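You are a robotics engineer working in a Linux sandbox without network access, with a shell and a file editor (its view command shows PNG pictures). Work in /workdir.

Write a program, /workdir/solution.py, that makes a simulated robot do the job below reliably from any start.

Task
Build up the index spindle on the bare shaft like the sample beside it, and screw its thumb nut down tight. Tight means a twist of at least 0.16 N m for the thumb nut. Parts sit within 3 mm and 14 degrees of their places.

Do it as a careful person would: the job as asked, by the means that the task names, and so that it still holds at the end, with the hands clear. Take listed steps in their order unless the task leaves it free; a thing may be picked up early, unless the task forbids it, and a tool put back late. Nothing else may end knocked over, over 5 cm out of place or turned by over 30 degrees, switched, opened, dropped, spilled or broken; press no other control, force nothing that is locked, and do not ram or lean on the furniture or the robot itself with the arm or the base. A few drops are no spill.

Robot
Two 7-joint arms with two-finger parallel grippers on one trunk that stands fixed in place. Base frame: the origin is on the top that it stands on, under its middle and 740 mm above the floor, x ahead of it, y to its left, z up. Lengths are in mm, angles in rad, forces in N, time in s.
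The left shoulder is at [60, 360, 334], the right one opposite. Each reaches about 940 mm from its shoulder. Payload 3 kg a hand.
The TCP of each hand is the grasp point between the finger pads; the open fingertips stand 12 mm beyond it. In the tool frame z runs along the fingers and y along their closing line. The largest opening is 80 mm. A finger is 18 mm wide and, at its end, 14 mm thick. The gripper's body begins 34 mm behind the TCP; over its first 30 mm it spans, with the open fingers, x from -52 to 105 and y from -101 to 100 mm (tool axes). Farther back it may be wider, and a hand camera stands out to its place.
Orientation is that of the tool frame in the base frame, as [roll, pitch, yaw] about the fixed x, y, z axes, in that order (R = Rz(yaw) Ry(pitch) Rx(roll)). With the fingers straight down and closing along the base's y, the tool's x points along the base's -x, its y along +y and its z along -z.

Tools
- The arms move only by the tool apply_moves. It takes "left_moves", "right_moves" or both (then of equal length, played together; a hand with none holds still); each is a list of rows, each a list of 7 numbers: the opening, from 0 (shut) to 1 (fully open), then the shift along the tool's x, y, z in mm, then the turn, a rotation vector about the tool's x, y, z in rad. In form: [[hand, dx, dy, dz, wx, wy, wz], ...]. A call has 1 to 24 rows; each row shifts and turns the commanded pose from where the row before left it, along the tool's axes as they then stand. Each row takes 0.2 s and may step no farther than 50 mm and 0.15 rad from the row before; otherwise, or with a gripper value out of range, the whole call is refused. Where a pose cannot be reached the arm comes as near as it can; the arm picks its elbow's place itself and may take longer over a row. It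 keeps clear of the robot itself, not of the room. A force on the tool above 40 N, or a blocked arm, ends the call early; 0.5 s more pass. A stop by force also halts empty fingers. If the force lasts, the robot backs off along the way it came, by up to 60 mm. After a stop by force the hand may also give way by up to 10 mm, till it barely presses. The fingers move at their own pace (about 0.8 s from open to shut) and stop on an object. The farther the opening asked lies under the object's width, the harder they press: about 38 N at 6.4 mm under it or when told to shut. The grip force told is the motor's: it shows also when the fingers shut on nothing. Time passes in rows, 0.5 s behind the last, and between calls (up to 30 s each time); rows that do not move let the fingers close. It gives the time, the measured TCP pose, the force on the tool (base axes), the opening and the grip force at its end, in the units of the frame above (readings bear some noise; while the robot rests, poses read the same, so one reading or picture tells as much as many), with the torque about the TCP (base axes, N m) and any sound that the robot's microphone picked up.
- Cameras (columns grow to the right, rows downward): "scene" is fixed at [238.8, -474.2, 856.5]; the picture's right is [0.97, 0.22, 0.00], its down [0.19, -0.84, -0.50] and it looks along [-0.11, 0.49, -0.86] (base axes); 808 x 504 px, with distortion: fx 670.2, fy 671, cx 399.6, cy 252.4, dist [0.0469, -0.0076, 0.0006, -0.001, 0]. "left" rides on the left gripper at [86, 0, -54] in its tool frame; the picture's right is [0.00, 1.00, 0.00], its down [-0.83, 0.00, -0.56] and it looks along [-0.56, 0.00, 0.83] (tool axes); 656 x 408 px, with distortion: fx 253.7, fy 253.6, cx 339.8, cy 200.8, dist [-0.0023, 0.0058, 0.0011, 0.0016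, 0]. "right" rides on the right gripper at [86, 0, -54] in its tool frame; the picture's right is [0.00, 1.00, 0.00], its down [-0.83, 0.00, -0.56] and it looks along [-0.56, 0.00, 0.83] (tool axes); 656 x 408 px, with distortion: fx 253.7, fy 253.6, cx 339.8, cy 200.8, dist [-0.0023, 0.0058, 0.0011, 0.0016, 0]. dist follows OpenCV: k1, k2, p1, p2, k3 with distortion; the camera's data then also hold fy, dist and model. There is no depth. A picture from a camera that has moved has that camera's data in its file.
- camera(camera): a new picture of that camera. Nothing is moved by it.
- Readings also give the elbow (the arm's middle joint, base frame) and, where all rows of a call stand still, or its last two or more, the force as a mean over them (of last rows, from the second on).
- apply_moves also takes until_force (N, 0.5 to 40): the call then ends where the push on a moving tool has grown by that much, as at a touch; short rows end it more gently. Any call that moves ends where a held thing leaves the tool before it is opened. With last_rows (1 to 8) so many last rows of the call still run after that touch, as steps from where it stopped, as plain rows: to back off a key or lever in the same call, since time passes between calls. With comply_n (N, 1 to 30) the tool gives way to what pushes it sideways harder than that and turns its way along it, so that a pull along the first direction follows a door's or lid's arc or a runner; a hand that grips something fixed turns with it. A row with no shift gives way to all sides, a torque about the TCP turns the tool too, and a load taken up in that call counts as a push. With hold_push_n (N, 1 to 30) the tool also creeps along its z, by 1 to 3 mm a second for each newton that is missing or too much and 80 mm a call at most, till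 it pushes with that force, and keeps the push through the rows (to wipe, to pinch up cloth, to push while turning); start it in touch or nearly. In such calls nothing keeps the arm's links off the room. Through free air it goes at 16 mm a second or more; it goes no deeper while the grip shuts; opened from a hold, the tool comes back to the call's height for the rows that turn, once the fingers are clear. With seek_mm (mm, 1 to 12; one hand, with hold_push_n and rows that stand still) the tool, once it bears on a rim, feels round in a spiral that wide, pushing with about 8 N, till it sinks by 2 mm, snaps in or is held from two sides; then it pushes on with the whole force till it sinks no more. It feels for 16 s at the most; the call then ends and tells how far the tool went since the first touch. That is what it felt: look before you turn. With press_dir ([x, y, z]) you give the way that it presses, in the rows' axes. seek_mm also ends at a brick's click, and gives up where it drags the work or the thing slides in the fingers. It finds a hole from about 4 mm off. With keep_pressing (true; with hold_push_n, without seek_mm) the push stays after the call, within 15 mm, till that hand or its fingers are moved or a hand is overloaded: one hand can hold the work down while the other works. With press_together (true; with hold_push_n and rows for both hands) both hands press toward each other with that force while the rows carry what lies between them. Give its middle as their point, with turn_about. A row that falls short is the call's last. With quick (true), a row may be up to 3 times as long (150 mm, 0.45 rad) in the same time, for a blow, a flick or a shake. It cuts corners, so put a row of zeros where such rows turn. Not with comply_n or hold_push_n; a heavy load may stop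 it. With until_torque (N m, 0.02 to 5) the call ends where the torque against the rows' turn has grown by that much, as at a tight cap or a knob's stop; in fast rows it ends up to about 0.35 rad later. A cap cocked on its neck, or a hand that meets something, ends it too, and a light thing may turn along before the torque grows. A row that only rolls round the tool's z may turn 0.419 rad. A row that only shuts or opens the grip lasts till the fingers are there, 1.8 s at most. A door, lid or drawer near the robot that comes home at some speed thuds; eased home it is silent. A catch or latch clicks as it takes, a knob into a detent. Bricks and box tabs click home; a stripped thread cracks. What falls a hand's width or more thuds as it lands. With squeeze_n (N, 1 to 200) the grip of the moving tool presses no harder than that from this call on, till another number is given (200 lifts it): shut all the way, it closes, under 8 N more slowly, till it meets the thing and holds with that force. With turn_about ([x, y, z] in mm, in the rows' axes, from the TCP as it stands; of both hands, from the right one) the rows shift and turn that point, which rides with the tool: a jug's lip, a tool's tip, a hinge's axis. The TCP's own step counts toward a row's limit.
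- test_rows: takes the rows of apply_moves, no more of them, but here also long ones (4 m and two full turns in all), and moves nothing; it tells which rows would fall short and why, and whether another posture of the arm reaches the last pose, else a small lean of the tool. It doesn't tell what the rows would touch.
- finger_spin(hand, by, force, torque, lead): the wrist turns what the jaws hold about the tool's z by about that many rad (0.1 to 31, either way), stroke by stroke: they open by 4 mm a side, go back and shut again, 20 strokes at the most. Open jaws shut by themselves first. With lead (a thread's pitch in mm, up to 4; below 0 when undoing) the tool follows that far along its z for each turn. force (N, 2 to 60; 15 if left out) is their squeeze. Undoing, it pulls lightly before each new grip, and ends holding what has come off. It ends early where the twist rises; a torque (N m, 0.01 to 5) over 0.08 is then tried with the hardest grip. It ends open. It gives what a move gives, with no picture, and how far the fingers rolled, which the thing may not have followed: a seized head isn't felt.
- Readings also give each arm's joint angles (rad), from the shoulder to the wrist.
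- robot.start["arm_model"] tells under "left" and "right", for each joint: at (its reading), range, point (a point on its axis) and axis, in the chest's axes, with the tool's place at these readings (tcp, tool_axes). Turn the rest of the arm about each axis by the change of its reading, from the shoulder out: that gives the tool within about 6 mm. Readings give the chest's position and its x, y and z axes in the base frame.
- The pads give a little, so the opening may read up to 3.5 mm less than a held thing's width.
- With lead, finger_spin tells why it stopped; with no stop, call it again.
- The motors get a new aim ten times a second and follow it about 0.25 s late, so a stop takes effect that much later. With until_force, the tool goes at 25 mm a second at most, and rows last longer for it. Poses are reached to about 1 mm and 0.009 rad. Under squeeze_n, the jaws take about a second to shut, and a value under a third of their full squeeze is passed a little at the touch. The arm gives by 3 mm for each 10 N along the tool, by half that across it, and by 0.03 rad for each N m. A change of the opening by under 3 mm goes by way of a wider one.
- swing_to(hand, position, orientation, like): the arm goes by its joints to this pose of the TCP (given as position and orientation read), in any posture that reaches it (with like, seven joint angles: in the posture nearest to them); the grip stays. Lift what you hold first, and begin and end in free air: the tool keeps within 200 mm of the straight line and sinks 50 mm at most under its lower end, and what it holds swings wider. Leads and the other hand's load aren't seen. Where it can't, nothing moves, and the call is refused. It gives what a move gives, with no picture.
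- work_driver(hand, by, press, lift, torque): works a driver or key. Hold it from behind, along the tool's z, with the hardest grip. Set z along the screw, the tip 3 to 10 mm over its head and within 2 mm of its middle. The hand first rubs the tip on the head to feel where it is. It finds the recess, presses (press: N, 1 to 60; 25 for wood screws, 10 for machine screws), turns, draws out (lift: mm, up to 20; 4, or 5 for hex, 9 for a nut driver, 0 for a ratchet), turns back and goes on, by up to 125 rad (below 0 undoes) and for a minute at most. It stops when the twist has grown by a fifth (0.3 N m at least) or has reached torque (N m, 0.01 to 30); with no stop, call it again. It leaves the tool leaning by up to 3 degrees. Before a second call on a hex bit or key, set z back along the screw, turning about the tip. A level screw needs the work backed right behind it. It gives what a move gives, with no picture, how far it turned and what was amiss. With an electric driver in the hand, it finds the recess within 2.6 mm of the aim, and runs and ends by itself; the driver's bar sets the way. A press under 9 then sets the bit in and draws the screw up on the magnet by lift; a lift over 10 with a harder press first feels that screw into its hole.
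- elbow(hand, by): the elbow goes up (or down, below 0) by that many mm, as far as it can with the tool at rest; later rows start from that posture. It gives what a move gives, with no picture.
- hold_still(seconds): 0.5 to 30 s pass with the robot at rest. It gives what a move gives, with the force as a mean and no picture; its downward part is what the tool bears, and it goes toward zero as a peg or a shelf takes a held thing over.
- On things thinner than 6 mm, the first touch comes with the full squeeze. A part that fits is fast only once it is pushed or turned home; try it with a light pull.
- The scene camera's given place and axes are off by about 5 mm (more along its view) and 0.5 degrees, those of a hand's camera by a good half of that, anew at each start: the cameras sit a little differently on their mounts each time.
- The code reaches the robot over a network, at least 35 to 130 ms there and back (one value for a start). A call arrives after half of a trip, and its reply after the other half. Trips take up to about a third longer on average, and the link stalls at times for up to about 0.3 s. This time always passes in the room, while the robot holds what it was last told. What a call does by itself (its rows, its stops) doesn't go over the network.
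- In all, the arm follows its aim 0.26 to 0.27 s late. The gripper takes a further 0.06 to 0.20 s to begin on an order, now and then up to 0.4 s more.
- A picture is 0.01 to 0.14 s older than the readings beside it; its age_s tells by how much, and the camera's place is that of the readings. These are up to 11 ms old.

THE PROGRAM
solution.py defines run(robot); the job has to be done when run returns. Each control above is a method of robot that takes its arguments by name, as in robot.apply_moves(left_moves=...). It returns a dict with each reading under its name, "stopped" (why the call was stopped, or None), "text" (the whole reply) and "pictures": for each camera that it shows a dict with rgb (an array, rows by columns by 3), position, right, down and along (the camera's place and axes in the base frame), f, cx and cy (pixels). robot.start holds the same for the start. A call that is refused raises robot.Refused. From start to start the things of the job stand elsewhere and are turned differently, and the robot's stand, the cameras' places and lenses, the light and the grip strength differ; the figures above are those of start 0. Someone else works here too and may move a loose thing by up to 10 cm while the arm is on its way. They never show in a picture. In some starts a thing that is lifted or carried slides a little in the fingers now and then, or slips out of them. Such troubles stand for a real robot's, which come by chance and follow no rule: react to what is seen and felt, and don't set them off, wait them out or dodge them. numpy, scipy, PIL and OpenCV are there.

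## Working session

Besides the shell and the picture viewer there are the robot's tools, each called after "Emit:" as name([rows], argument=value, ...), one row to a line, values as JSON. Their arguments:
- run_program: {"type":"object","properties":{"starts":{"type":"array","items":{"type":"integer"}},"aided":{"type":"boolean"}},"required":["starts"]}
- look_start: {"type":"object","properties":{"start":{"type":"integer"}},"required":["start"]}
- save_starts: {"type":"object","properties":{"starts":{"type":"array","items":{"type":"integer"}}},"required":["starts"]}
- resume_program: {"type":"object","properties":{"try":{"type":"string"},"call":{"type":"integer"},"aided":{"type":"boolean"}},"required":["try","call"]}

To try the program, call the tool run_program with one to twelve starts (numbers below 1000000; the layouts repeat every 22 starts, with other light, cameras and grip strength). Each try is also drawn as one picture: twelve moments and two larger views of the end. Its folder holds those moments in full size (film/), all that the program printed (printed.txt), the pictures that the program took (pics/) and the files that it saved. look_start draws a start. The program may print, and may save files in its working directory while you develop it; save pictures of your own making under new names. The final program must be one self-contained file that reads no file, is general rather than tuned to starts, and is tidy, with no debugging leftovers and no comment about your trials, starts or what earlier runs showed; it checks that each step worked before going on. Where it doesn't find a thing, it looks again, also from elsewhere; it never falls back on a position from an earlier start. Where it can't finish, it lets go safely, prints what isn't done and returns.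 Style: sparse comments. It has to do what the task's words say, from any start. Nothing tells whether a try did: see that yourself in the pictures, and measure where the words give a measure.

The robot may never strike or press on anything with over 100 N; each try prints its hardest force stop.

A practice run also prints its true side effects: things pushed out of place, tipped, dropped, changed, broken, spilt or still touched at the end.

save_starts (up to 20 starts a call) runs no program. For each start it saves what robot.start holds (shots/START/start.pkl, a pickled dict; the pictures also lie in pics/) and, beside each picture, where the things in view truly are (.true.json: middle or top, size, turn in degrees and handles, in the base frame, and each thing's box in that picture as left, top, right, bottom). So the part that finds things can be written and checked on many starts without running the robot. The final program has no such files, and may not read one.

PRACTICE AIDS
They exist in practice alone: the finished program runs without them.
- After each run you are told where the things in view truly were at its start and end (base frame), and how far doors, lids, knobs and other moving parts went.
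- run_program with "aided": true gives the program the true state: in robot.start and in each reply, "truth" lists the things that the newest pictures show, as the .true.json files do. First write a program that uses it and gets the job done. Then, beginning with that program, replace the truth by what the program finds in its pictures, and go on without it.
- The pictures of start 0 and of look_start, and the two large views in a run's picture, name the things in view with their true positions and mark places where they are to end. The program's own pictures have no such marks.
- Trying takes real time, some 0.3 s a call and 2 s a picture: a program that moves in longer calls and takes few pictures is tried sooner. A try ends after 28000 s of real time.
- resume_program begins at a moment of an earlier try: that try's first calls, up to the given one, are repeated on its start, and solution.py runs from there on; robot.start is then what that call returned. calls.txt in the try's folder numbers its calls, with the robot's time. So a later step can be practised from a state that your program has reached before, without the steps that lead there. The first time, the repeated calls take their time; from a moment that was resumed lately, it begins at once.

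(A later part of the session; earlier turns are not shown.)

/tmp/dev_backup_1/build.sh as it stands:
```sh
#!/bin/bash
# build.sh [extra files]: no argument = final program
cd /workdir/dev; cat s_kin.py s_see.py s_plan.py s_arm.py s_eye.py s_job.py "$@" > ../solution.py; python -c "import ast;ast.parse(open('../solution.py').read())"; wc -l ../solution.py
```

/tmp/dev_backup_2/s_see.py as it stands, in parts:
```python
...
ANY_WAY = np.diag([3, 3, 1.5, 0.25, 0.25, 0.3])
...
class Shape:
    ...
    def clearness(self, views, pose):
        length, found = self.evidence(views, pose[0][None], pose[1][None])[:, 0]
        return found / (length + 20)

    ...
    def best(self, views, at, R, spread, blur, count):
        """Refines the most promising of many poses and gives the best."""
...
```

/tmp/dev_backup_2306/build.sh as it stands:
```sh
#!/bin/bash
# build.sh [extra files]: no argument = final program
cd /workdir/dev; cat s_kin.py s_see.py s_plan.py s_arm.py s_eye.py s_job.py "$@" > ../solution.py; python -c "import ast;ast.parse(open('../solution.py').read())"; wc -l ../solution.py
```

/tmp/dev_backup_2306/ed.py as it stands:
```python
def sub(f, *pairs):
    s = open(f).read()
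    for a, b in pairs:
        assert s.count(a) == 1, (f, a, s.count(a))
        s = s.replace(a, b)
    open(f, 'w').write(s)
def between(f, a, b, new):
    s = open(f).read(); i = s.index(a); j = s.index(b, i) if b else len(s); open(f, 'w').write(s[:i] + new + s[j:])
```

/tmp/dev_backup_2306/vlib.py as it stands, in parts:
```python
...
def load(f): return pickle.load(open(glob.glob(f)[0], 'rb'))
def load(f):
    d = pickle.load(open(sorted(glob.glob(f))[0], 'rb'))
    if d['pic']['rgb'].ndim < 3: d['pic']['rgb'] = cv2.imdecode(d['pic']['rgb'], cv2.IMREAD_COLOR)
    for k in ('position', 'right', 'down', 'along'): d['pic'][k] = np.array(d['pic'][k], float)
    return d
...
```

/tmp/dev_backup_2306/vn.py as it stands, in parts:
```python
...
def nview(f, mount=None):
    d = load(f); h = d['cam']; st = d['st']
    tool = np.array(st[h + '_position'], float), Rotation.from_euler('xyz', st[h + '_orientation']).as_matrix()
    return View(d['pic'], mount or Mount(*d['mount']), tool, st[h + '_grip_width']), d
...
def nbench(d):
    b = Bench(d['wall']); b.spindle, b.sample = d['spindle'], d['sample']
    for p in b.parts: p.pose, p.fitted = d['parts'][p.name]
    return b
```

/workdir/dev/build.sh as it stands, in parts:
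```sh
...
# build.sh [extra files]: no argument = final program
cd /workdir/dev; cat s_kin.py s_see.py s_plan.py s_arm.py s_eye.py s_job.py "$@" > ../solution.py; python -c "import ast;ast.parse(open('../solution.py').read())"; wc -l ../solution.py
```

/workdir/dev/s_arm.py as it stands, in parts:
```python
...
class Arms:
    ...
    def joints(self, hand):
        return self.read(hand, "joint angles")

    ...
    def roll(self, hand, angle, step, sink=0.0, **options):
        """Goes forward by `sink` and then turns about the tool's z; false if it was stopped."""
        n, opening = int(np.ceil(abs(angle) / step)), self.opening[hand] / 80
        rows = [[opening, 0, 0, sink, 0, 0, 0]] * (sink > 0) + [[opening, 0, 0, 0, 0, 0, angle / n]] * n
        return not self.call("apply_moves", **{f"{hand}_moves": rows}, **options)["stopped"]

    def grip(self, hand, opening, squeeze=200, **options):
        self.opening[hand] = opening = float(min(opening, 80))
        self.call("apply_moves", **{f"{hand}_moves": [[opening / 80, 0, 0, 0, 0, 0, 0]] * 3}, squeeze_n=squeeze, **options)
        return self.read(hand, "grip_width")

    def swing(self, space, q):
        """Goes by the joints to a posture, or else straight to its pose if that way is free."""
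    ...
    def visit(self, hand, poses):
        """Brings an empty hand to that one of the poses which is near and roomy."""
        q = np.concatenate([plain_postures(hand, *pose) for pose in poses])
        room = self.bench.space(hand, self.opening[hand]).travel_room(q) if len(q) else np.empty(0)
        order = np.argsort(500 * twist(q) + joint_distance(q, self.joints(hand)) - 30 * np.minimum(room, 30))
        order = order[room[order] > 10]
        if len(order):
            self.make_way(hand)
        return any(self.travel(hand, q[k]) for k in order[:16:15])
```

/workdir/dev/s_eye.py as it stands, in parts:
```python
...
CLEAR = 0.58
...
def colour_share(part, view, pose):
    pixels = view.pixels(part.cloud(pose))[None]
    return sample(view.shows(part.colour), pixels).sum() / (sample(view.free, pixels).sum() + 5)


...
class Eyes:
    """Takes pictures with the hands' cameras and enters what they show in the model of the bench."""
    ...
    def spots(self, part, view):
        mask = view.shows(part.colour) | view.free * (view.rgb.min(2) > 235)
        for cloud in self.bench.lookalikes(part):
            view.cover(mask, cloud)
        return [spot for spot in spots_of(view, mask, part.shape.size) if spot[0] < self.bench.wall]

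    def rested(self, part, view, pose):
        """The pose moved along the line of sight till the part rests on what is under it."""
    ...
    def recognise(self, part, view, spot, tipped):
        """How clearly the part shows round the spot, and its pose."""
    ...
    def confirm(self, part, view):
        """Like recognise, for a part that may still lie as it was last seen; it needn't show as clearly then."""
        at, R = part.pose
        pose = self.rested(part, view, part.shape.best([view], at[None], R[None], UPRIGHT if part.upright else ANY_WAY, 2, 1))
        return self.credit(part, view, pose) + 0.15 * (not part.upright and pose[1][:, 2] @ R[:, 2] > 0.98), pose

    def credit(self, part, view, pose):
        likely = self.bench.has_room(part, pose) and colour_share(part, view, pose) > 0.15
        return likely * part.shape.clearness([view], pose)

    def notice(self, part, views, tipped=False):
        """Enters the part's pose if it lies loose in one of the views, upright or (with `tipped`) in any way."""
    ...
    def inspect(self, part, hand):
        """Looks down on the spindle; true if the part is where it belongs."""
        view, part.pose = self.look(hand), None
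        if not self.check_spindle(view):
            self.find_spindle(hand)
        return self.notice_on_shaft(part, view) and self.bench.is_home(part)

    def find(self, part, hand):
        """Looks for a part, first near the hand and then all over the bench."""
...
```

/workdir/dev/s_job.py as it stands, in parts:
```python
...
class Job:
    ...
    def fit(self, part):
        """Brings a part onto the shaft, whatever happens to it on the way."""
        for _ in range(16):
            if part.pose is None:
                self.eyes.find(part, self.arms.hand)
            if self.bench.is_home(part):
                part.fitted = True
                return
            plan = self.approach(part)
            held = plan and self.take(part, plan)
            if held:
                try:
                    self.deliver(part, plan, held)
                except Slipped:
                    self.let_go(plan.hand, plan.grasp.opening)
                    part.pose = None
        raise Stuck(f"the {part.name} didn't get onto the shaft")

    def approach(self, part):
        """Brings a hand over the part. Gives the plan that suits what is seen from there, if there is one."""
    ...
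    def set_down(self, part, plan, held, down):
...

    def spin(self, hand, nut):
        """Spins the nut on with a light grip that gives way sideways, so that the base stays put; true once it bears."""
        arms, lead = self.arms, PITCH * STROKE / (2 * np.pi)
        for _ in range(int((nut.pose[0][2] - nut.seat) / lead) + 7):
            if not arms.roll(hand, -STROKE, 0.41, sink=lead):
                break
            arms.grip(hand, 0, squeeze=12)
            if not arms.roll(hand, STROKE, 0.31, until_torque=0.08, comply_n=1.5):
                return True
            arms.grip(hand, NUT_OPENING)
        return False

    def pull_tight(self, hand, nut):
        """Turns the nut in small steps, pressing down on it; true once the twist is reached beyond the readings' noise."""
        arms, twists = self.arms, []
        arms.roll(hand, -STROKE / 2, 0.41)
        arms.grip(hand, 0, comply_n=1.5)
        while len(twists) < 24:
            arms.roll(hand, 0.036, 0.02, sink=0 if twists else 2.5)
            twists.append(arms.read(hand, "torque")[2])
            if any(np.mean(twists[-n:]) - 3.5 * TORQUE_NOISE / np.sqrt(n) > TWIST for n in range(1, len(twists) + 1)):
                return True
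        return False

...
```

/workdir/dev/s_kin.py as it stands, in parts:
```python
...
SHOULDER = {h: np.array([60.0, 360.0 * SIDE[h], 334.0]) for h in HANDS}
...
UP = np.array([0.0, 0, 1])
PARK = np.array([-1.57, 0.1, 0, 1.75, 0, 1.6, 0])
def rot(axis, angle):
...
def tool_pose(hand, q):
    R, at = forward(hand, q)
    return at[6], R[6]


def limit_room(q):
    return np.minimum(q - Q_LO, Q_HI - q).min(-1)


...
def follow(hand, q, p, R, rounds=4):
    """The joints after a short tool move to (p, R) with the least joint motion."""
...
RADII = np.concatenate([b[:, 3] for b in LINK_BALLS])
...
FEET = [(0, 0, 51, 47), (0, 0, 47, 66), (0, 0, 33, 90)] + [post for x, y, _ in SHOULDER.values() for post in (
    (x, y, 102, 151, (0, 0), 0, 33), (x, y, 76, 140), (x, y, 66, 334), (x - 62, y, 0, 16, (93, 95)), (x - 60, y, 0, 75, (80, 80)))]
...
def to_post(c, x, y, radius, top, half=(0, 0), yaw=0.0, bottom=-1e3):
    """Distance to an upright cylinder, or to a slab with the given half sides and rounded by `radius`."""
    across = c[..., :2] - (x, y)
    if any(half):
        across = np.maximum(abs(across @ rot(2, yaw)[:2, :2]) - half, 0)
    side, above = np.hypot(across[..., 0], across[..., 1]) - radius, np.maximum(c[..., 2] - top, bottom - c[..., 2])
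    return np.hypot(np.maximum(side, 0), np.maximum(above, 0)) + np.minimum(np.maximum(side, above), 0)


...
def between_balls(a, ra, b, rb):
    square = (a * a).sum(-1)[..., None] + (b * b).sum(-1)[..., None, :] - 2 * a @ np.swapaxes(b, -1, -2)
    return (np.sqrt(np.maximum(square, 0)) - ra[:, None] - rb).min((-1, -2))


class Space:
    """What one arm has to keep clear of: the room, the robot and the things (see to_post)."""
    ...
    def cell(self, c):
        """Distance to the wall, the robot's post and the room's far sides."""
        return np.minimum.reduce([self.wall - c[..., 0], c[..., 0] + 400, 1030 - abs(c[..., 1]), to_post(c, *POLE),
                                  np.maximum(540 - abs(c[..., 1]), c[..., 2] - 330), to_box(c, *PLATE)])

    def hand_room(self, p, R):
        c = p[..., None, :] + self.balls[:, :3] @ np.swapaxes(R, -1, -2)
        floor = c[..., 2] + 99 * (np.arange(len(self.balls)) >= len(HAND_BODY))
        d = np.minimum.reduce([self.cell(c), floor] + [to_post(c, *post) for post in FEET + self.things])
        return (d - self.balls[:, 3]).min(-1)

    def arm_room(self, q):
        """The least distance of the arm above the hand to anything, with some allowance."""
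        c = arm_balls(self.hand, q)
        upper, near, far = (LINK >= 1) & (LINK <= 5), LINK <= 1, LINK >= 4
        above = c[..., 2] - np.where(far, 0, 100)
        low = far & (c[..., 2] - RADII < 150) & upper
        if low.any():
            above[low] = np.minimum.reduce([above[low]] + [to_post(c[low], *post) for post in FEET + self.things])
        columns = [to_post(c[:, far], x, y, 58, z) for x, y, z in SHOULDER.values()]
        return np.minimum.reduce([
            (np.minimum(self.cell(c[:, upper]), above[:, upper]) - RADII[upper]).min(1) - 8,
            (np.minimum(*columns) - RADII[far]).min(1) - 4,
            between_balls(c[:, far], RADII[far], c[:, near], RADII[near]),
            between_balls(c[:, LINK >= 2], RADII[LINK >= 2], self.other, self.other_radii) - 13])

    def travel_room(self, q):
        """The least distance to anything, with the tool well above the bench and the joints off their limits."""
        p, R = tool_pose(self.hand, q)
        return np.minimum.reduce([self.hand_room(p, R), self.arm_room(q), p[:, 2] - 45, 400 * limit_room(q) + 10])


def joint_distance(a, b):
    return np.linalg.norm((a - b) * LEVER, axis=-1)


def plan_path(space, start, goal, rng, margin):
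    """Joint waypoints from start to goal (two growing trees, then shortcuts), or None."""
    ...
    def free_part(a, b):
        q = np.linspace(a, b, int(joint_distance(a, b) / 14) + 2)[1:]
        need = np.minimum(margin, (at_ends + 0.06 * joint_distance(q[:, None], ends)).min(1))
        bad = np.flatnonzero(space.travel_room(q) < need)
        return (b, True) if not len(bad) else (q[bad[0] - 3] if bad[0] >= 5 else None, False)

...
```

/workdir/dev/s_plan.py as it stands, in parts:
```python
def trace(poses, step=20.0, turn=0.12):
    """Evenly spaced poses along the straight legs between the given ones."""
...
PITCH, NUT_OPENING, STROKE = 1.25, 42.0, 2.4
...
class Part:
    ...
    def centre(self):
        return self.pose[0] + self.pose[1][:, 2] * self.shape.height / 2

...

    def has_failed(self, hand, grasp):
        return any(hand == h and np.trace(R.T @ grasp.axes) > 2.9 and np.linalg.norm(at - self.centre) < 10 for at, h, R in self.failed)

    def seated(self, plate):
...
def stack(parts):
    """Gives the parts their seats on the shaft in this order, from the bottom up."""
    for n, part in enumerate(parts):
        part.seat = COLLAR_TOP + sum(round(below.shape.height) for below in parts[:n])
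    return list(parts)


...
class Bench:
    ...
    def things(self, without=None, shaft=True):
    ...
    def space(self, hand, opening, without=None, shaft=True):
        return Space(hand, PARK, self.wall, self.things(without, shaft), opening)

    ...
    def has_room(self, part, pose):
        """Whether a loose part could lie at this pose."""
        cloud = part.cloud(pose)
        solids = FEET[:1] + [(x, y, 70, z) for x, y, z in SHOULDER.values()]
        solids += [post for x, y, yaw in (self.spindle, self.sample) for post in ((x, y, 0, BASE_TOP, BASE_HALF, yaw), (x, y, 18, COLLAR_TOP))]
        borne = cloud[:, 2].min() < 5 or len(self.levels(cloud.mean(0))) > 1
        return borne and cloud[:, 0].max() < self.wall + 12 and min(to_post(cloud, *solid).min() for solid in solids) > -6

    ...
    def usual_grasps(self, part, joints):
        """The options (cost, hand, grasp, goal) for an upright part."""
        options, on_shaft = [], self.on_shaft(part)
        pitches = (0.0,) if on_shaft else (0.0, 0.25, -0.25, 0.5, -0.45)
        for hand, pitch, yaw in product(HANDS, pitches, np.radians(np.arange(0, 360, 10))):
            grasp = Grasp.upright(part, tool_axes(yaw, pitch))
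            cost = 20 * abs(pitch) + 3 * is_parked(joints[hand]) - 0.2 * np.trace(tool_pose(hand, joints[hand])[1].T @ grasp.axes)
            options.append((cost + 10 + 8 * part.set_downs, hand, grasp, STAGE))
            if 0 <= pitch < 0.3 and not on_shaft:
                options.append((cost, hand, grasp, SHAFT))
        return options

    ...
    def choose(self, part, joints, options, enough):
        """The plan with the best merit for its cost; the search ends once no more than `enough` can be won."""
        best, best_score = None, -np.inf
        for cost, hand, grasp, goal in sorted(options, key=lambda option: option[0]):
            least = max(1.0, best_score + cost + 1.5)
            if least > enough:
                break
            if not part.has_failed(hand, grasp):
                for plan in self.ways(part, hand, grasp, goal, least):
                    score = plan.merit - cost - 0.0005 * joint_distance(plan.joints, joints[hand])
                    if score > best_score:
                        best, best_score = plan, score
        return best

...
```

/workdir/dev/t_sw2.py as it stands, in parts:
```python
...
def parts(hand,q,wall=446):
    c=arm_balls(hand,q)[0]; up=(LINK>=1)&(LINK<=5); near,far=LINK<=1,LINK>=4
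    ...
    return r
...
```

View /tmp/v19.png

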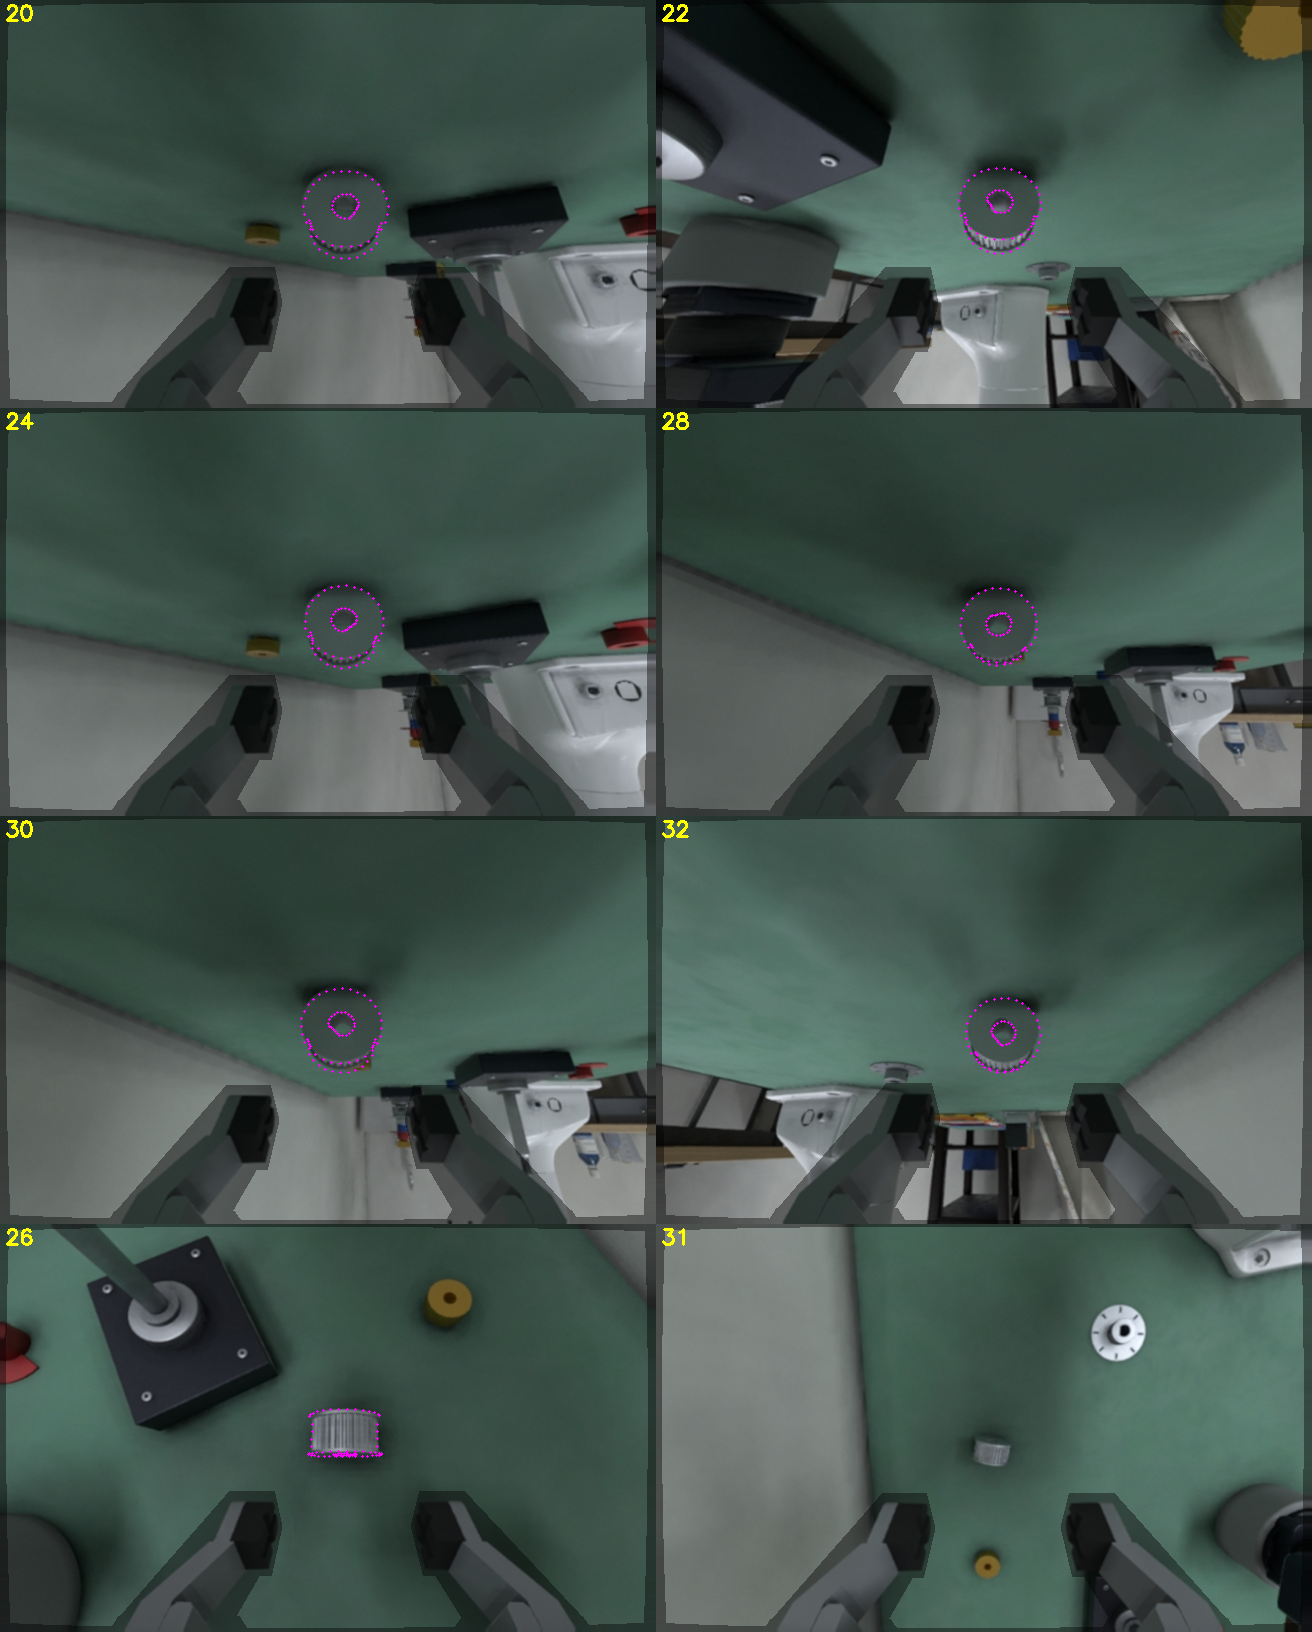

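```bash
cd /workdir/dev && rm -rf /tmp/dev_backup_3 && cp -r . /tmp/dev_backup_3 && cat ed.py && cat t_plan.py && cat t_mc.py t_mc3.py && cat > /tmp/e1.py <<'EOF'
import sys; sys.path.insert(0,'/workdir/dev')
from ed import *
sub('s_kin.py',
('''    across = c[..., :2] - (x, y)
    if any(half):
        across = np.maximum(abs(across @ rot(2, yaw)[:2, :2]) - half, 0)
''','''    across = c[..., :2] - (x, y)
    if any(half):
        across = abs(across @ rot(2, yaw)[:2, :2]) - half
        across, radius = np.maximum(across, 0), radius - np.minimum(np.maximum(across[..., 0], across[..., 1]), 0)
'''),
('''        return np.minimum.reduce([
            (np.minimum(self.cell(c[:, upper])''','''        # Near its own shoulder the arm swerves in a way that can't be foreseen, so room counts for less there.
        folded = between_balls(c[:, far], RADII[far], c[:, near], RADII[near])
        return np.minimum.reduce([
            (np.minimum(self.cell(c[:, upper])'''),
('''            between_balls(c[:, far], RADII[far], c[:, near], RADII[near]),
''','''            folded - np.clip(folded - 6, 0, 22),
'''),
('''        """The least distance to anything, with the tool well above the bench and the joints off their limits."""
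        p, R = tool_pose(self.hand, q)
        return np.minimum.reduce([self.hand_room(p, R), self.arm_room(q), p[:, 2] - 45, 400 * limit_room(q) + 10])''',
'''        """For each posture, the room of the hand, of the arm, over the bench and off the joints' limits."""
        p, R = tool_pose(self.hand, q)
        return np.stack([self.hand_room(p, R), self.arm_room(q), p[:, 2] - 45, 400 * limit_room(q) + 10], 1)'''),
('''joint_distance(q[:, None], ends)).min(1))
        bad = np.flatnonzero(space.travel_room(q) < need)''','''joint_distance(q[:, None], ends)[..., None]).min(1))
        bad = np.flatnonzero((space.travel_room(q) < need).any(1))'''))
sub('s_arm.py',('.travel_room(q) if len(q)','.travel_room(q).min(1) if len(q)'))
sub('s_plan.py',
('''    def has_failed(self, hand, grasp):
        return any(hand == h and np.trace(R.T @ grasp.axes) > 2.9 and np.linalg.norm(at - self.centre) < 10 for at, h, R in self.failed)
''','''    def failures(self, hand):
        """The tool axes with which this hand couldn't take the part where it lies now."""
        return [R for at, tried, R in self.failed if tried == hand and np.linalg.norm(at - self.centre) < 10]
'''),
('            if not part.has_failed(hand, grasp):','            if all(np.trace(R.T @ grasp.axes) < 2.9 for R in part.failures(hand)):'),
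('''            options.append((cost + 10 + 8 * part.set_downs''','''            cost += 4 * len(part.failures(hand))
            options.append((cost + 10 + 8 * part.set_downs'''),
('''        solids = FEET[:1] + [(x, y, 70, z) for x, y, z in SHOULDER.values()]
''','''        solids = FEET[:1] + [post for x, y, z in SHOULDER.values() for post in ((x, y, 70, z), (x - 62, y, 0, 16, (90, 92)))]
'''))
sub('s_job.py',('for _ in range(16):','for _ in range(60):'))
EOF
python /tmp/e1.py; cat > t_cf.py <<'EOF'
from vn import *
for n in (20,22,24,28,30,32,26):
    f=glob.glob('../runs/035_start69/p%03d_*'%n)[0]; v,d=nview(f); b=nbench(d); p=b.parts[0]; e=Eyes(None,b); out=[]
    at0,R0=p.pose
    for off in ((0,0,0),(5,5,0),(-6,4,0),(70,0,0),(0,70,0),(-50,-50,0),(50,-50,0),(0,-60,0)):
        at,R=at0+off,R0
        pose=e.rested(p,v,p.shape.best([v],at[None],R[None],ANY_WAY,2,1))
        out.append('%.2f/%.2f/%d'%(p.shape.clearness([v],pose),colour_share(p,v,pose),np.linalg.norm(pose[0]-at0)))
    print(n,*out)
EOF
OMP_NUM_THREADS=1 python t_cf.py
```

```text
def sub(f, *pairs):
    s = open(f).read()
    for a, b in pairs:
        assert s.count(a) == 1, (f, a, s.count(a))
        s = s.replace(a, b)
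    open(f, 'w').write(s)
def between(f, a, b, new):
    s = open(f).read(); i = s.index(a); j = s.index(b, i) if b else len(s); open(f, 'w').write(s[:i] + new + s[j:])
import sys, time, json, pickle, glob
for f in ('s_kin', 's_see', 's_plan'): exec(open(f + '.py').read())
np.set_printoptions(suppress=True, precision=2, linewidth=200)
def layout(s):
    T = {}
    for f in glob.glob(f'../shots/{s}/**/*.true.json', recursive=True):
        j = json.load(open(f))
        for t in (j if isinstance(j, list) else j['things']): T[t['name'].split()[-1]] = t
    b = Bench(448.); by = T['base']['centre'][1] if 'base' in T else None
    if by is None or len(T) < 6: return None
    b.spindle = np.array([155, by, np.pi]); b.sample = np.array([255, by + 260, np.pi])
    for p in b.parts:
        t = T[p.name.split()[-1]]; c = np.array(t['centre'], float); a = np.radians(t['yaw'] - 90); c[2] = 0
        if p.name == 'flag': c[:2] += 8 * np.array([np.cos(a), np.sin(a)])
        p.pose = c, rot(2, a)
    return b
def show(p, plan, t):
    return '%s %s %s m%.0f p%.2f%s %.0fs' % (p.name[:4], p.pose[0][:2].round(), plan.hand[0], plan.merit, np.arcsin(plan.grasp.axes[2, 0]), '' if plan.goal == SHAFT else ' ST', time.time() - t) if plan else '%s %s NONE' % (p.name, p.pose[0][:2])
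if __name__ == '__main__':
  for s in map(int, sys.argv[1:]):
    b = layout(s) or layout(s + 22)
    if b is None: print(s, 'incomplete'); continue
    J = {h: PARK.copy() for h in HANDS}; out = []
    for p in b.parts:
        for k in range(3):
            t = time.time(); plan = b.plan(p, J); out.append(show(p, plan, t))
            if plan is None: break
            J = {h: PARK.copy() for h in HANDS}; J[plan.hand] = plan.joints
            if plan.goal == SHAFT: break
            p.pose = compose(plan.down, plan.grasp.held(p)); p.set_downs += 1
        p.pose = np.array([*b.spindle[:2], p.seat]), rot(2, np.pi)
    print(s, ' | '.join(out), flush=True)
from t_plan import *
from t_tip import tipped_pose, rest
REAL = FEET[:1] + [post for x, y, _ in SHOULDER.values() for post in ((x, y, 72, 140), (x - 62, y, 0, 16, (93, 95)))]
def free(b, p): 
    c = p.cloud(); return min(to_post(c, *t).min() for t in b.things(p) + REAL) > 2 and c[:, 0].max() < 446 and c[:, 0].min() > -50
def easy(b, p):
    G = [Grasp.upright(p, tool_axes(y, t)) for y in np.arange(24) * np.pi / 12 for t in (0, .25, -.25, .5, -.45)]
    return (b.hand_room(p, G) > 2.9).sum()
if __name__ == '__main__':
  rng = np.random.default_rng(int(sys.argv[1])); L = {s: s for s in range(22) if s != 18}; n = hard = 0; t0 = time.time(); out = []
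  while time.time() - t0 < float(sys.argv[2]):
    s = int(rng.choice(list(L))); b = layout(s) or layout(s + 22); k = rng.integers(5); p = b.parts[k]
    for q in b.parts[:k]: q.pose = q.seated(b.spindle)
    at, R = p.pose
    while True:
        p.pose = at + ring(rng.uniform(50, 100), 0, rng.uniform(0, 6.283)), R
        if free(b, p): break
    n += 1; e = easy(b, p)
    if e > 25: continue
    t = time.time(); plan = b.plan(p, {h: PARK.copy() for h in HANDS}); hard += 1
    if plan is None or plan.merit < 4:
        c = p.pose[0]; out.append((s, k, p.pose)); pickle.dump(out, open('/tmp/mc%s.pkl' % sys.argv[1], 'wb'))
        print(n, hard, s, 'by', b.spindle[1], show(p, plan, t), 'easy', e, 'r_arm %.0f r_post %.0f' % (np.hypot(c[0] - 60, abs(c[1]) - 360), np.hypot(*c[:2])), flush=True)
  print('total', n, hard)
from t_mc import *
rng = np.random.default_rng(int(sys.argv[1])); t0 = time.time(); n = 0; out = []
while time.time() - t0 < float(sys.argv[2]):
    s = int(rng.integers(18)); b = layout(s) or layout(s + 22); k = rng.integers(5); p = b.parts[k]; home = p.pose[0][:2]
    for q in b.parts[:k]: q.pose = q.seated(b.spindle)
    kind = rng.choice(['up', 'side', 'flip'] if not p.reversible else ['up', 'side']); where = rng.choice(['base', 'base', 'plate', 'other'])
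    for _ in range(3000):
        xy = b.spindle[:2] + rng.uniform(-90, 90, 2) if where != 'other' else rng.uniform([-30, -330], [446, 330])
        p.pose = (np.array([*xy, 0]), rot(2, rng.uniform(0, 6.28))) if kind == 'up' else tipped_pose(p, kind, xy, rng)
        if where == 'plate':
            if to_post(p.centre * [1, 1, 0], *b.spindle[:2], 0, 20, BASE_HALF) > -4: continue
            p.pose = p.pose[0] + 21.2 * UP, p.pose[1]
        c = p.cloud(); gap = min([to_post(c, *t).min() for t in b.things(p) + REAL] + [446 - c[:, 0].max()])
        if 0 < gap < 4: break
    else: continue
    if where == 'plate': p.pose = p.pose[0] - 1.2 * UP, p.pose[1]
    t = time.time(); plan = b.plan(p, {h: PARK.copy() for h in HANDS}); n += 1; c = p.centre
    if plan is None: out.append((s, k, p.pose)); pickle.dump(out, open('/tmp/mcd%s.pkl' % sys.argv[1], 'wb'))
    print(s, where, kind, 'rel', (c[:2] - b.spindle[:2]).round(), show(p, plan, t), plan and (plan.goal, type(plan.grasp).__name__[0]), flush=True)
20 0.42/0.16/15 0.42/0.16/15 0.11/0.19/25 0.06/0.09/61 0.13/0.08/76 0.05/0.00/76 0.07/0.04/68 0.03/0.00/46
22 0.40/0.18/19 0.40/0.18/19 0.40/0.18/19 0.00/0.00/70 0.06/0.00/65 0.08/0.12/74 0.01/0.00/78 0.10/0.11/51
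24 0.47/0.14/17 0.46/0.13/17 0.10/0.14/12 0.10/0.06/73 0.09/0.06/81 0.08/0.00/56 0.06/0.05/70 0.03/0.01/45
28 0.39/0.31/0 0.39/0.33/0 0.38/0.32/0 -0.00/0.29/66 0.05/0.34/94 0.05/0.00/86 0.03/0.09/80 0.02/0.05/61
30 0.36/0.15/17 0.34/0.15/17 0.17/0.11/6 0.01/0.36/69 0.05/0.18/71 0.00/0.00/71 0.03/0.17/74 0.03/0.01/61
32 0.37/0.11/0 0.39/0.13/1 0.39/0.13/1 0.04/0.04/73 0.02/0.00/74 0.09/0.03/42 0.01/0.00/70 0.02/0.19/51
26 0.53/0.61/0 0.87/0.83/1 0.54/0.79/4 0.00/0.00/69 0.07/0.01/80 0.00/0.00/70 0.00/0.00/70 0.01/0.00/60
```

```bash
cd /workdir/dev && cat > /tmp/e2.py <<'EOF'
import sys; sys.path.insert(0,'/workdir/dev')
from ed import *
sub('s_eye.py',
('''        """Like recognise, for a part that may still lie as it was last seen; it needn't show as clearly then."""''',
'''        """Like recognise, for a part that may still lie as it was last seen. A tipped one needn't show
        as clearly then, nor in its own colour, as its sides may mirror the mat."""'''),
('''        return self.credit(part, view, pose) + 0.15 * (not part.upright and pose[1][:, 2] @ R[:, 2] > 0.98), pose
''','''        if part.upright or abs(pose[1][:, 2] @ R[:, 2]) < 0.96:
            return self.credit(part, view, pose), pose
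        return max(self.credit(part, view, pose) + 0.15, (CLEAR + 0.01) * (part.shape.clearness([view], pose) > 0.33)), pose
'''))
between('s_job.py','    def spin(self','    def pull_tight','''    def spin(self, hand, nut):
        """Spins the nut on with a light grip that gives way sideways, so that the base stays put; true once it bears."""
        arms, lead = self.arms, PITCH * STROKE / (2 * np.pi)
        (p, R), posture = arms.pose(hand), arms.joints(hand)
        for n in range(1, int((nut.pose[0][2] - nut.seat) / lead) + 8):
            if not arms.roll(hand, -STROKE, 0.41):
                break
            arms.grip(hand, 0, squeeze=12)
            if not arms.roll(hand, STROKE, 0.31, until_torque=0.08, comply_n=1.5):
                return True
            arms.grip(hand, NUT_OPENING)
            # Follows the nut down, and takes back the elbow, which wanders toward the post as the hand rolls.
            arms.swing(arms.space(hand), follow(hand, posture, p - n * lead * UP, R))
        return False

''')
EOF
python /tmp/e2.py; cat > t_cf.py <<'EOF'
from vn import *
for n in (20,22,24,28,30,32,26,31):
    f=glob.glob('../runs/035_start69/p%03d_*'%n)[0]; v,d=nview(f); b=nbench(d); p=b.parts[0]; e=Eyes(None,b)
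    print(n, e.notice(p,[v],True), p.centre.round(1), p.pose[1][2,2].round(2), d['T']['pulley']['centre'], [round(e.recognise(p,v,s,True)[0],2) for s in e.spots(p,v)])
EOF
OMP_NUM_THREADS=1 python t_cf.py; (OMP_NUM_THREADS=1 python t_plan.py 0 1 2 3 4 5 6 7 8 9 10 > /tmp/pa.txt &  OMP_NUM_THREADS=1 python t_plan.py 11 12 13 14 15 16 17 18 19 20 21 > /tmp/pb.txt; wait); cat /tmp/pa.txt /tmp/pb.txt | sed -E 's/\[ *([-0-9]+)\. +([-0-9]+)\.\]/\1,\2/g; s/ p0.00//g; s/ 0s//g'
```

```text
20 True [212.3  -8.3  20.4] 0.15 [213.0, -6.0, 19.0] [np.float64(0.19), np.float64(0.0), np.float64(0.0), np.float64(0.0)]
22 True [212.9  -5.2  19.2] 0.0 [213.0, -6.0, 19.0] [np.float64(0.37), np.float64(0.17), np.float64(0.33), np.float64(-0.04)]
24 True [212.3  -7.9  20.4] 0.14 [213.0, -6.0, 19.0] [np.float64(0.14), np.float64(0.0), np.float64(0.0), np.float64(0.0)]
28 True [308.6 -93.7  19.5] 0.03 [309.0, -93.0, 19.0] [np.float64(0.14), np.float64(0.0), np.float64(0.34), np.float64(0.19)]
30 True [308.  -94.4  19.3] 0.01 [309.0, -93.0, 19.0] [np.float64(0.22), np.float64(0.33), np.float64(0.35), np.float64(0.0)]
32 True [308.9 -89.6  20.2] 0.11 [309.0, -93.0, 19.0] [np.float64(0.3), np.float64(0.82)]
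26 True [213.5  -4.8  20.2] 0.11 [213.0, -6.0, 19.0] [np.float64(0.32), np.float64(0.84)]
31 True [309.1 -89.7  20.9] 0.22 [309.0, -93.0, 19.0] [np.float64(0.9), np.float64(0.0), np.float64(0.0)]
0 pull 57,-216 l m6 p-0.25 ST 6s | pull 282,-1 l m19 | disc 145,-199 l m19 | spac 285,166 r m19 4s | flag 99,205 r m15 1s | thum 199,137 r m19
1 pull 235,69 r m19 p0.25 8s | disc 347,-16 l m19 4s | spac 187,-174 l m19 | flag 152,211 r m19 1s | thum 130,-229 l m17 p-0.25 ST 5s | thum 281,-1 l m18 2s
2 pull 221,-146 l m18 p0.25 9s | disc 269,90 l m20 p0.25 8s | spac 144,191 r m20 1s | flag 193,181 r m19 | thum 290,-41 r m19
3 pull 221,-138 l m20 ST 15s | pull 282,-40 r m20 p0.25 19s | disc 178,-212 l m20 ST 5s | disc 282,-40 r m20 p0.25 17s | spac 174,244 r m20 p-0.25 ST 3s | spac 280,-40 r m19 | flag 45,153 r m13 p0.25 ST 12s | flag 281,-41 r m19 2s | thum 313,43 r m20
4 pull 162,201 r m20 1s | disc 157,-146 l m17 p0.25 11s | spac 119,-11 r m20 p0.25 3s | flag 261,127 r m20 p0.25 7s | thum 320,-44 r m17 5s
5 pull 310,-59 l m19 6s | disc 112,-129 l m19 1s | spac 162,255 l m7 p0.91 ST 11s | spac 322,-38 l m20 | flag 4,186 r m13 p0.58 ST 37s | flag 282,82 r m19 1s | thum 30,-165 l m15 p0.25 3s
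6 pull 128,-78 r m18 p0.25 4s | disc 261,2 r m20 p0.25 6s | spac 15,212 r m8 p-0.54 ST 16s | spac 282,0 r m19 | flag 70,216 r m15 p-0.45 ST 7s | flag 323,42 r m20 | thum 54,-192 l m9 ST 15s | thum 242,-40 r m19 9s
7 pull 241,-227 l m19 5s | disc 298,21 l m18 3s | spac 227,143 r m19 4s | flag 54,160 r m17 p0.25 2s | thum 136,115 r m18
8 pull 94,-120 l m20 p0.25 3s | disc 73,-214 l m12 p-0.25 ST 10s | disc 281,-81 l m18 p0.25 11s | spac 124,149 r m19 1s | flag 271,21 r m18 2s | thum 190,-197 l m18 4s
9 pull 128,197 r m19 1s | disc 104,-209 l m9 3s | spac 245,150 r m19 3s | flag 258,39 r m18 1s | thum 302,-20 r m18 4s
10 pull 179,-30 r m18 3s | disc 41,-167 l m18 p0.50 ST 15s | disc 322,-123 r m20 p0.25 17s | spac 341,83 r m20 2s | flag 74,202 r m10 2s | thum 297,23 r m20
11 pull 199,-199 l m17 3s | disc 312,61 l m17 p0.25 10s | spac 295,-28 l m19 | flag 153,207 r m19 1s | thum 253,-221 l m18 5s
12 pull 257,-207 l m18 p0.25 11s | disc 85,-165 l m12 4s | spac 285,70 l m19 2s | flag 107,134 r m14 4s | thum 250,17 r m18 1s
13 pull 58,-102 l m11 p0.25 3s | disc 201,-258 l m20 p-0.25 ST 4s | disc 301,-21 r m18 8s | spac 177,-93 l m19 1s | flag 182,131 r m20 p0.25 6s | thum 275,60 r m18 6s
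14 pull 36,140 r m18 p-0.45 ST 19s | pull 281,3 r m19 p0.25 10s | disc 283,-147 l m18 p0.25 15s | spac 55,204 r m12 p-0.08 ST 12s | spac 282,1 r m19 | flag 223,182 r m20 | thum 193,-103 r m19 p0.25 7s
15 pull 248,-106 r m18 p0.25 17s | disc 202,-258 l m20 p0.25 ST 7s | disc 243,-60 r m18 5s | spac -2,205 l m7 p0.88 ST 42s | spac 239,-58 r m19 9s | flag 165,203 r m20 | thum 283,14 r m20
16 pull 180,-204 l m19 2s | disc 342,-143 l m16 2s | spac 231,89 r m19 2s | flag 205,164 r m18 1s | thum 96,-143 l m19 p0.25 6s
17 pull 57,-124 l m18 p0.25 ST 8s | pull 323,40 r m20 4s | disc 251,-34 r m20 p0.25 12s | spac 87,197 r m19 | flag 180,201 r m20 1s | thum 228,-213 l m18 p0.25 18s
18 incomplete
19 pull 22,126 r m20 p0.50 ST 9s | pull 322,-43 r m18 4s | disc 112,-46 r m18 p0.25 1s | spac 258,17 r m20 | flag 201,-41 r m16 3s | thum 69,-213 l m14 p-0.25 ST 6s | thum 282,-1 r m19 10s
20 pull 120,-210 l m16 ST 4s | pull 322,20 r m20 6s | disc 179,-86 r m20 p0.25 8s | spac 68,67 r m6 p-0.26 ST 22s | spac 215,-98 r m19 p0.25 12s | flag 241,3 r m19 | thum 158,218 r m20 1s
21 pull 292,65 r m20 4s | disc 191,-25 r m15 7s | spac 56,228 r m12 p-0.45 ST 6s | spac 323,42 r m19 | flag 302,201 r m20 | thum 114,-182 l m15 p0.25 5s
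```

```bash
cd /workdir/dev && cat > t_path.py <<'EOF'
from vn import *
rng=np.random.default_rng(int(sys.argv[1])); fs=sorted(glob.glob('../runs/03[035]*/p*approach.pkl')+glob.glob('../runs/03[035]*/p*inspect.pkl')+glob.glob('../runs/03[035]*/p*set_down.pkl')+glob.glob('../runs/03[035]*/p*find.pkl')); out=[]
t0=time.time()
while time.time()-t0<240:
    f=fs[rng.integers(len(fs))]; d=pickle.load(open(f,'rb')); b=nbench(d); h=d['cam']; q=np.array(d['st'][h+'_joint angles'])
    sp=Space(h,PARK,b.wall,b.things(),float(d['st'][h+'_grip_width']))
    t=time.time()
    for k,m in enumerate((22,22,15,15)):
        p=plan_path(sp,q,PARK,rng,m)
        if p: break
    out.append((k if p else 9, time.time()-t))
    if k or not p: print(f[8:],k,bool(p),sp.travel_room(q[None]).round(0),'%.0fs'%(time.time()-t),flush=True)
o=np.array(out); print(len(o),np.bincount(o[:,0].astype(int)),o[:,1].mean(),o[:,1].max())
EOF
(OMP_NUM_THREADS=1 python t_path.py 1 > /tmp/pa.txt &  OMP_NUM_THREADS=1 python t_path.py 2 > /tmp/pb.txt; wait); cat /tmp/pa.txt /tmp/pb.txt
```

```text
030_start65/p025_spacer_approach.pkl 2 True [[17. 11. -0. 94.]] 34s
56 [55  0  1] 4.301537139075143 33.847769021987915
69 [69] 3.4830777092256406 9.514636754989624
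```

```bash
cd /workdir/dev && sed "s/where = rng.choice(\['base', 'base', 'plate', 'other'\])/where = 'plate'/" t_mc3.py > t_mc4.py && (OMP_NUM_THREADS=1 python t_mc4.py 11 420 > /tmp/pa.txt &  OMP_NUM_THREADS=1 python t_mc4.py 12 420 > /tmp/pb.txt; wait); cat /tmp/pa.txt /tmp/pb.txt | cut -c1-120
```

```text
2 plate side rel [-31.  33.] pull [118.  91.] r m6 p-0.57 ST 37s (0, 'G')
8 plate up rel [-17.  43.] thum [138.  43.] r m10 p0.17 ST 13s (1, 'G')
15 plate side rel [ 34. -20.] pull [194.  88.] l m5 p0.00 ST 21s (0, 'G')
2 plate up rel [-33. -20.] spac [122.  30.] l m8 p-0.07 ST 10s (1, 'G')
13 plate up rel [-32.  22.] spac [123.  22.] l m9 p-0.05 ST 11s (1, 'G')
11 plate flip rel [25. 42.] thum [180.  42.] l m7 p-0.52 ST 15s (1, 'G')
11 plate side rel [-30. -19.] pull [120. -28.] l m9 p-0.01 ST 30s (0, 'R')
13 plate up rel [ -4. -44.] pull [151. -44.] l m7 p0.00 3s (2, 'G')
1 plate flip rel [ 27. -37.] thum [182. -37.] l m11 p-0.54 ST 12s (1, 'G')
15 plate side rel [-30. -37.] spac [123.  56.] r m5 p-0.11 ST 6s (1, 'G')
9 plate up rel [ 4. 42.] pull [159.  42.] r m11 p0.00 2s (2, 'G')
4 plate up rel [-30. -41.] spac [125.  59.] r m10 p-0.05 ST 10s (1, 'G')
13 plate up rel [-13. -42.] spac [142. -42.] l m11 p0.03 ST 11s (1, 'G')
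14 plate up rel [ -8. -39.] spac [147.  11.] l m9 p-0.08 ST 9s (1, 'G')
17 plate side rel [  7. -43.] flag [165.  63.] l m11 p-0.25 ST 7s (1, 'G')
7 plate up rel [ -7. -41.] thum [148. -41.] l m10 p0.23 ST 10s (1, 'G')
6 plate flip rel [-13.  44.] flag [142. 144.] r m9 p-0.01 ST 22s (0, 'G')
11 plate up rel [  1. -42.] pull [156. -42.] l m10 p0.00 2s (2, 'G')
16 plate up rel [-7. 45.] spac [148.  45.] r m10 p0.02 ST 11s (1, 'G')
15 plate up rel [  8. -45.] spac [163.  55.] l m9 p0.03 ST 11s (1, 'G')
8 plate flip rel [-30. -33.] thum [125. -33.] l m6 p-0.56 ST 10s (1, 'G')
1 plate side rel [ 31. -22.] spac [179. -19.] l m9 p-0.55 ST 9s (1, 'G')
5 plate up rel [  3. -37.] pull [158. -37.] l m13 p0.25 4s (2, 'G')
5 plate side rel [  9. -38.] spac [157. -40.] l m15 p-0.03 ST 14s (0, 'G')
13 plate side rel [ 35. -32.] flag [189. -25.] l m10 p-0.20 ST 9s (1, 'G')
16 plate up rel [-5. 40.] pull [150.  40.] l m7 p0.00 3s (2, 'G')
16 plate up rel [-27.  36.] spac [128.  36.] r m10 p0.75 ST 13s (1, 'G')
8 plate up rel [ 4. 40.] flag [159.  40.] l m10 p-0.05 ST 14s (1, 'G')
6 plate up rel [31. 37.] thum [186. 137.] r m7 p0.25 4s (2, 'G')
7 plate up rel [11. 37.] spac [166.  37.] r m10 p0.06 ST 11s (1, 'G')
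15 plate flip rel [ 27. -42.] disc [182.  58.] r m6 p-0.60 ST 16s (1, 'G')
11 plate flip rel [-30.  43.] thum [125.  43.] r m10 p-0.49 ST 10s (1, 'G')
15 plate flip rel [-29.  38.] disc [126. 138.] r m10 p-0.01 ST 25s (0, 'G')
7 plate up rel [ 14. -43.] spac [169. -43.] l m10 p0.00 ST 10s (1, 'G')
4 plate up rel [ -7. -45.] spac [148.  55.] r m10 p-0.02 ST 12s (1, 'G')
14 plate flip rel [ 3. 44.] thum [158.  94.] r m7 p-0.49 ST 14s (1, 'G')
11 plate flip rel [-31. -37.] disc [124. -37.] l m2 p-0.52 ST 29s (1, 'G')
17 plate up rel [ 27. -39.] spac [182.  61.] l m12 p-0.27 ST 13s (1, 'G')
8 plate up rel [-26. -39.] pull [129. -39.] l m11 p0.00 2s (2, 'G')
17 plate up rel [ -6. -46.] pull [149.  54.] r m11 p0.00 2s (2, 'G')
1 plate side rel [18. 45.] flag [170.  52.] l m11 p-0.00 ST 17s (0, 'G')
17 plate up rel [ -8. -42.] spac [147.  58.] r m9 p-0.07 ST 13s (1, 'G')
3 plate up rel [ 35. -13.] pull [190.  87.] r m10 p0.00 2s (2, 'G')
14 plate flip rel [-12.  45.] thum [143.  95.] r m6 p-0.51 ST 15s (1, 'G')
6 plate up rel [-36. -25.] thum [119.  75.] r m10 p0.01 ST 10s (1, 'G')
17 plate flip rel [28. 34.] flag [183. 134.] r m8 p-0.49 ST 14s (1, 'G')
0 plate side rel [-24.  43.] thum [137.  40.] l m4 p-0.13 ST 14s (0, 'G')
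4 plate side rel [-19. -44.] flag [129.  53.] r m6 p-0.11 ST 12s (1, 'G')
10 plate up rel [31. 37.] disc [186. 137.] r m10 p0.14 ST 11s (1, 'G')
1 plate side rel [-6. 45.] disc [153.  47.] l m6 p0.12 ST 13s (1, 'G')
13 plate flip rel [30. 42.] thum [185.  42.] l m10 p-0.50 ST 12s (1, 'G')
0 plate up rel [-2. 40.] pull [153.  40.] r m12 p0.23 ST 11s (1, 'G')
12 plate side rel [ 10. -39.] thum [169. -33.] l m1 p0.82 ST 10s (0, 'G')
17 plate side rel [16. 41.] disc [174. 143.] r m6 p-0.07 ST 12s (1, 'G')
7 plate up rel [ 30. -38.] flag [185. -38.] l m11 p0.15 ST 10s (1, 'G')
10 plate flip rel [ 2. 46.] flag [157. 146.] r m4 p-0.49 ST 12s (1, 'G')
4 plate side rel [11. 39.] disc [166. 143.] r m6 p-0.11 ST 14s (1, 'G')
2 plate side rel [-17.  45.] thum [143.  90.] r m2 p-0.22 ST 14s (1, 'G')
14 plate side rel [ 29. -41.] spac [177.   6.] l m12 p-0.01 ST 14s (0, 'G')
6 plate up rel [  5. -39.] spac [160.  61.] l m10 p0.06 ST 12s (1, 'G')
13 plate up rel [ 35. -17.] pull [190. -17.] l m11 p0.00 4s (2, 'G')
12 plate up rel [ 34. -16.] pull [189. -16.] r m11 p0.00 2s (2, 'G')
1 plate up rel [-29.  40.] flag [126.  40.] r m10 p-0.54 ST 10s (1, 'G')
3 plate side rel [ 28. -18.] pull [173.  83.] l m12 p-0.60 ST 12s (1, 'G')
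3 plate side rel [ 11. -40.] spac [161.  56.] l m9 p0.01 ST 12s (0, 'G')
6 plate up rel [ 30. -39.] disc [185.  61.] r m12 p0.25 3s (2, 'G')
13 plate up rel [30. 36.] pull [185.  36.] l m11 p0.00 2s (2, 'G')
13 plate flip rel [ 13. -38.] flag [168. -38.] l m7 p-0.54 ST 13s (1, 'G')
3 plate side rel [-20. -36.] spac [139.  58.] r m15 p0.01 ST 11s (0, 'G')
14 plate side rel [-34. -21.] flag [114.  28.] l m6 p-0.09 ST 20s (0, 'R')
4 plate side rel [-2. 46.] thum [153. 153.] r m6 p0.02 ST 5s (1, 'G')
8 plate up rel [ 26. -40.] disc [181. -40.] l m10 p0.18 ST 10s (1, 'G')
10 plate flip rel [-13.  45.] disc [142. 145.] r m6 p-0.53 ST 13s (1, 'G')
4 plate up rel [-16.  43.] thum [139. 143.] r m10 p0.13 ST 10s (1, 'G')
12 plate up rel [ 29. -39.] disc [184. -39.] l m10 p0.06 ST 11s (1, 'G')
```

```bash
cd /workdir/dev
./build.sh d_log.py
```

```text
1809 ../solution.py
```

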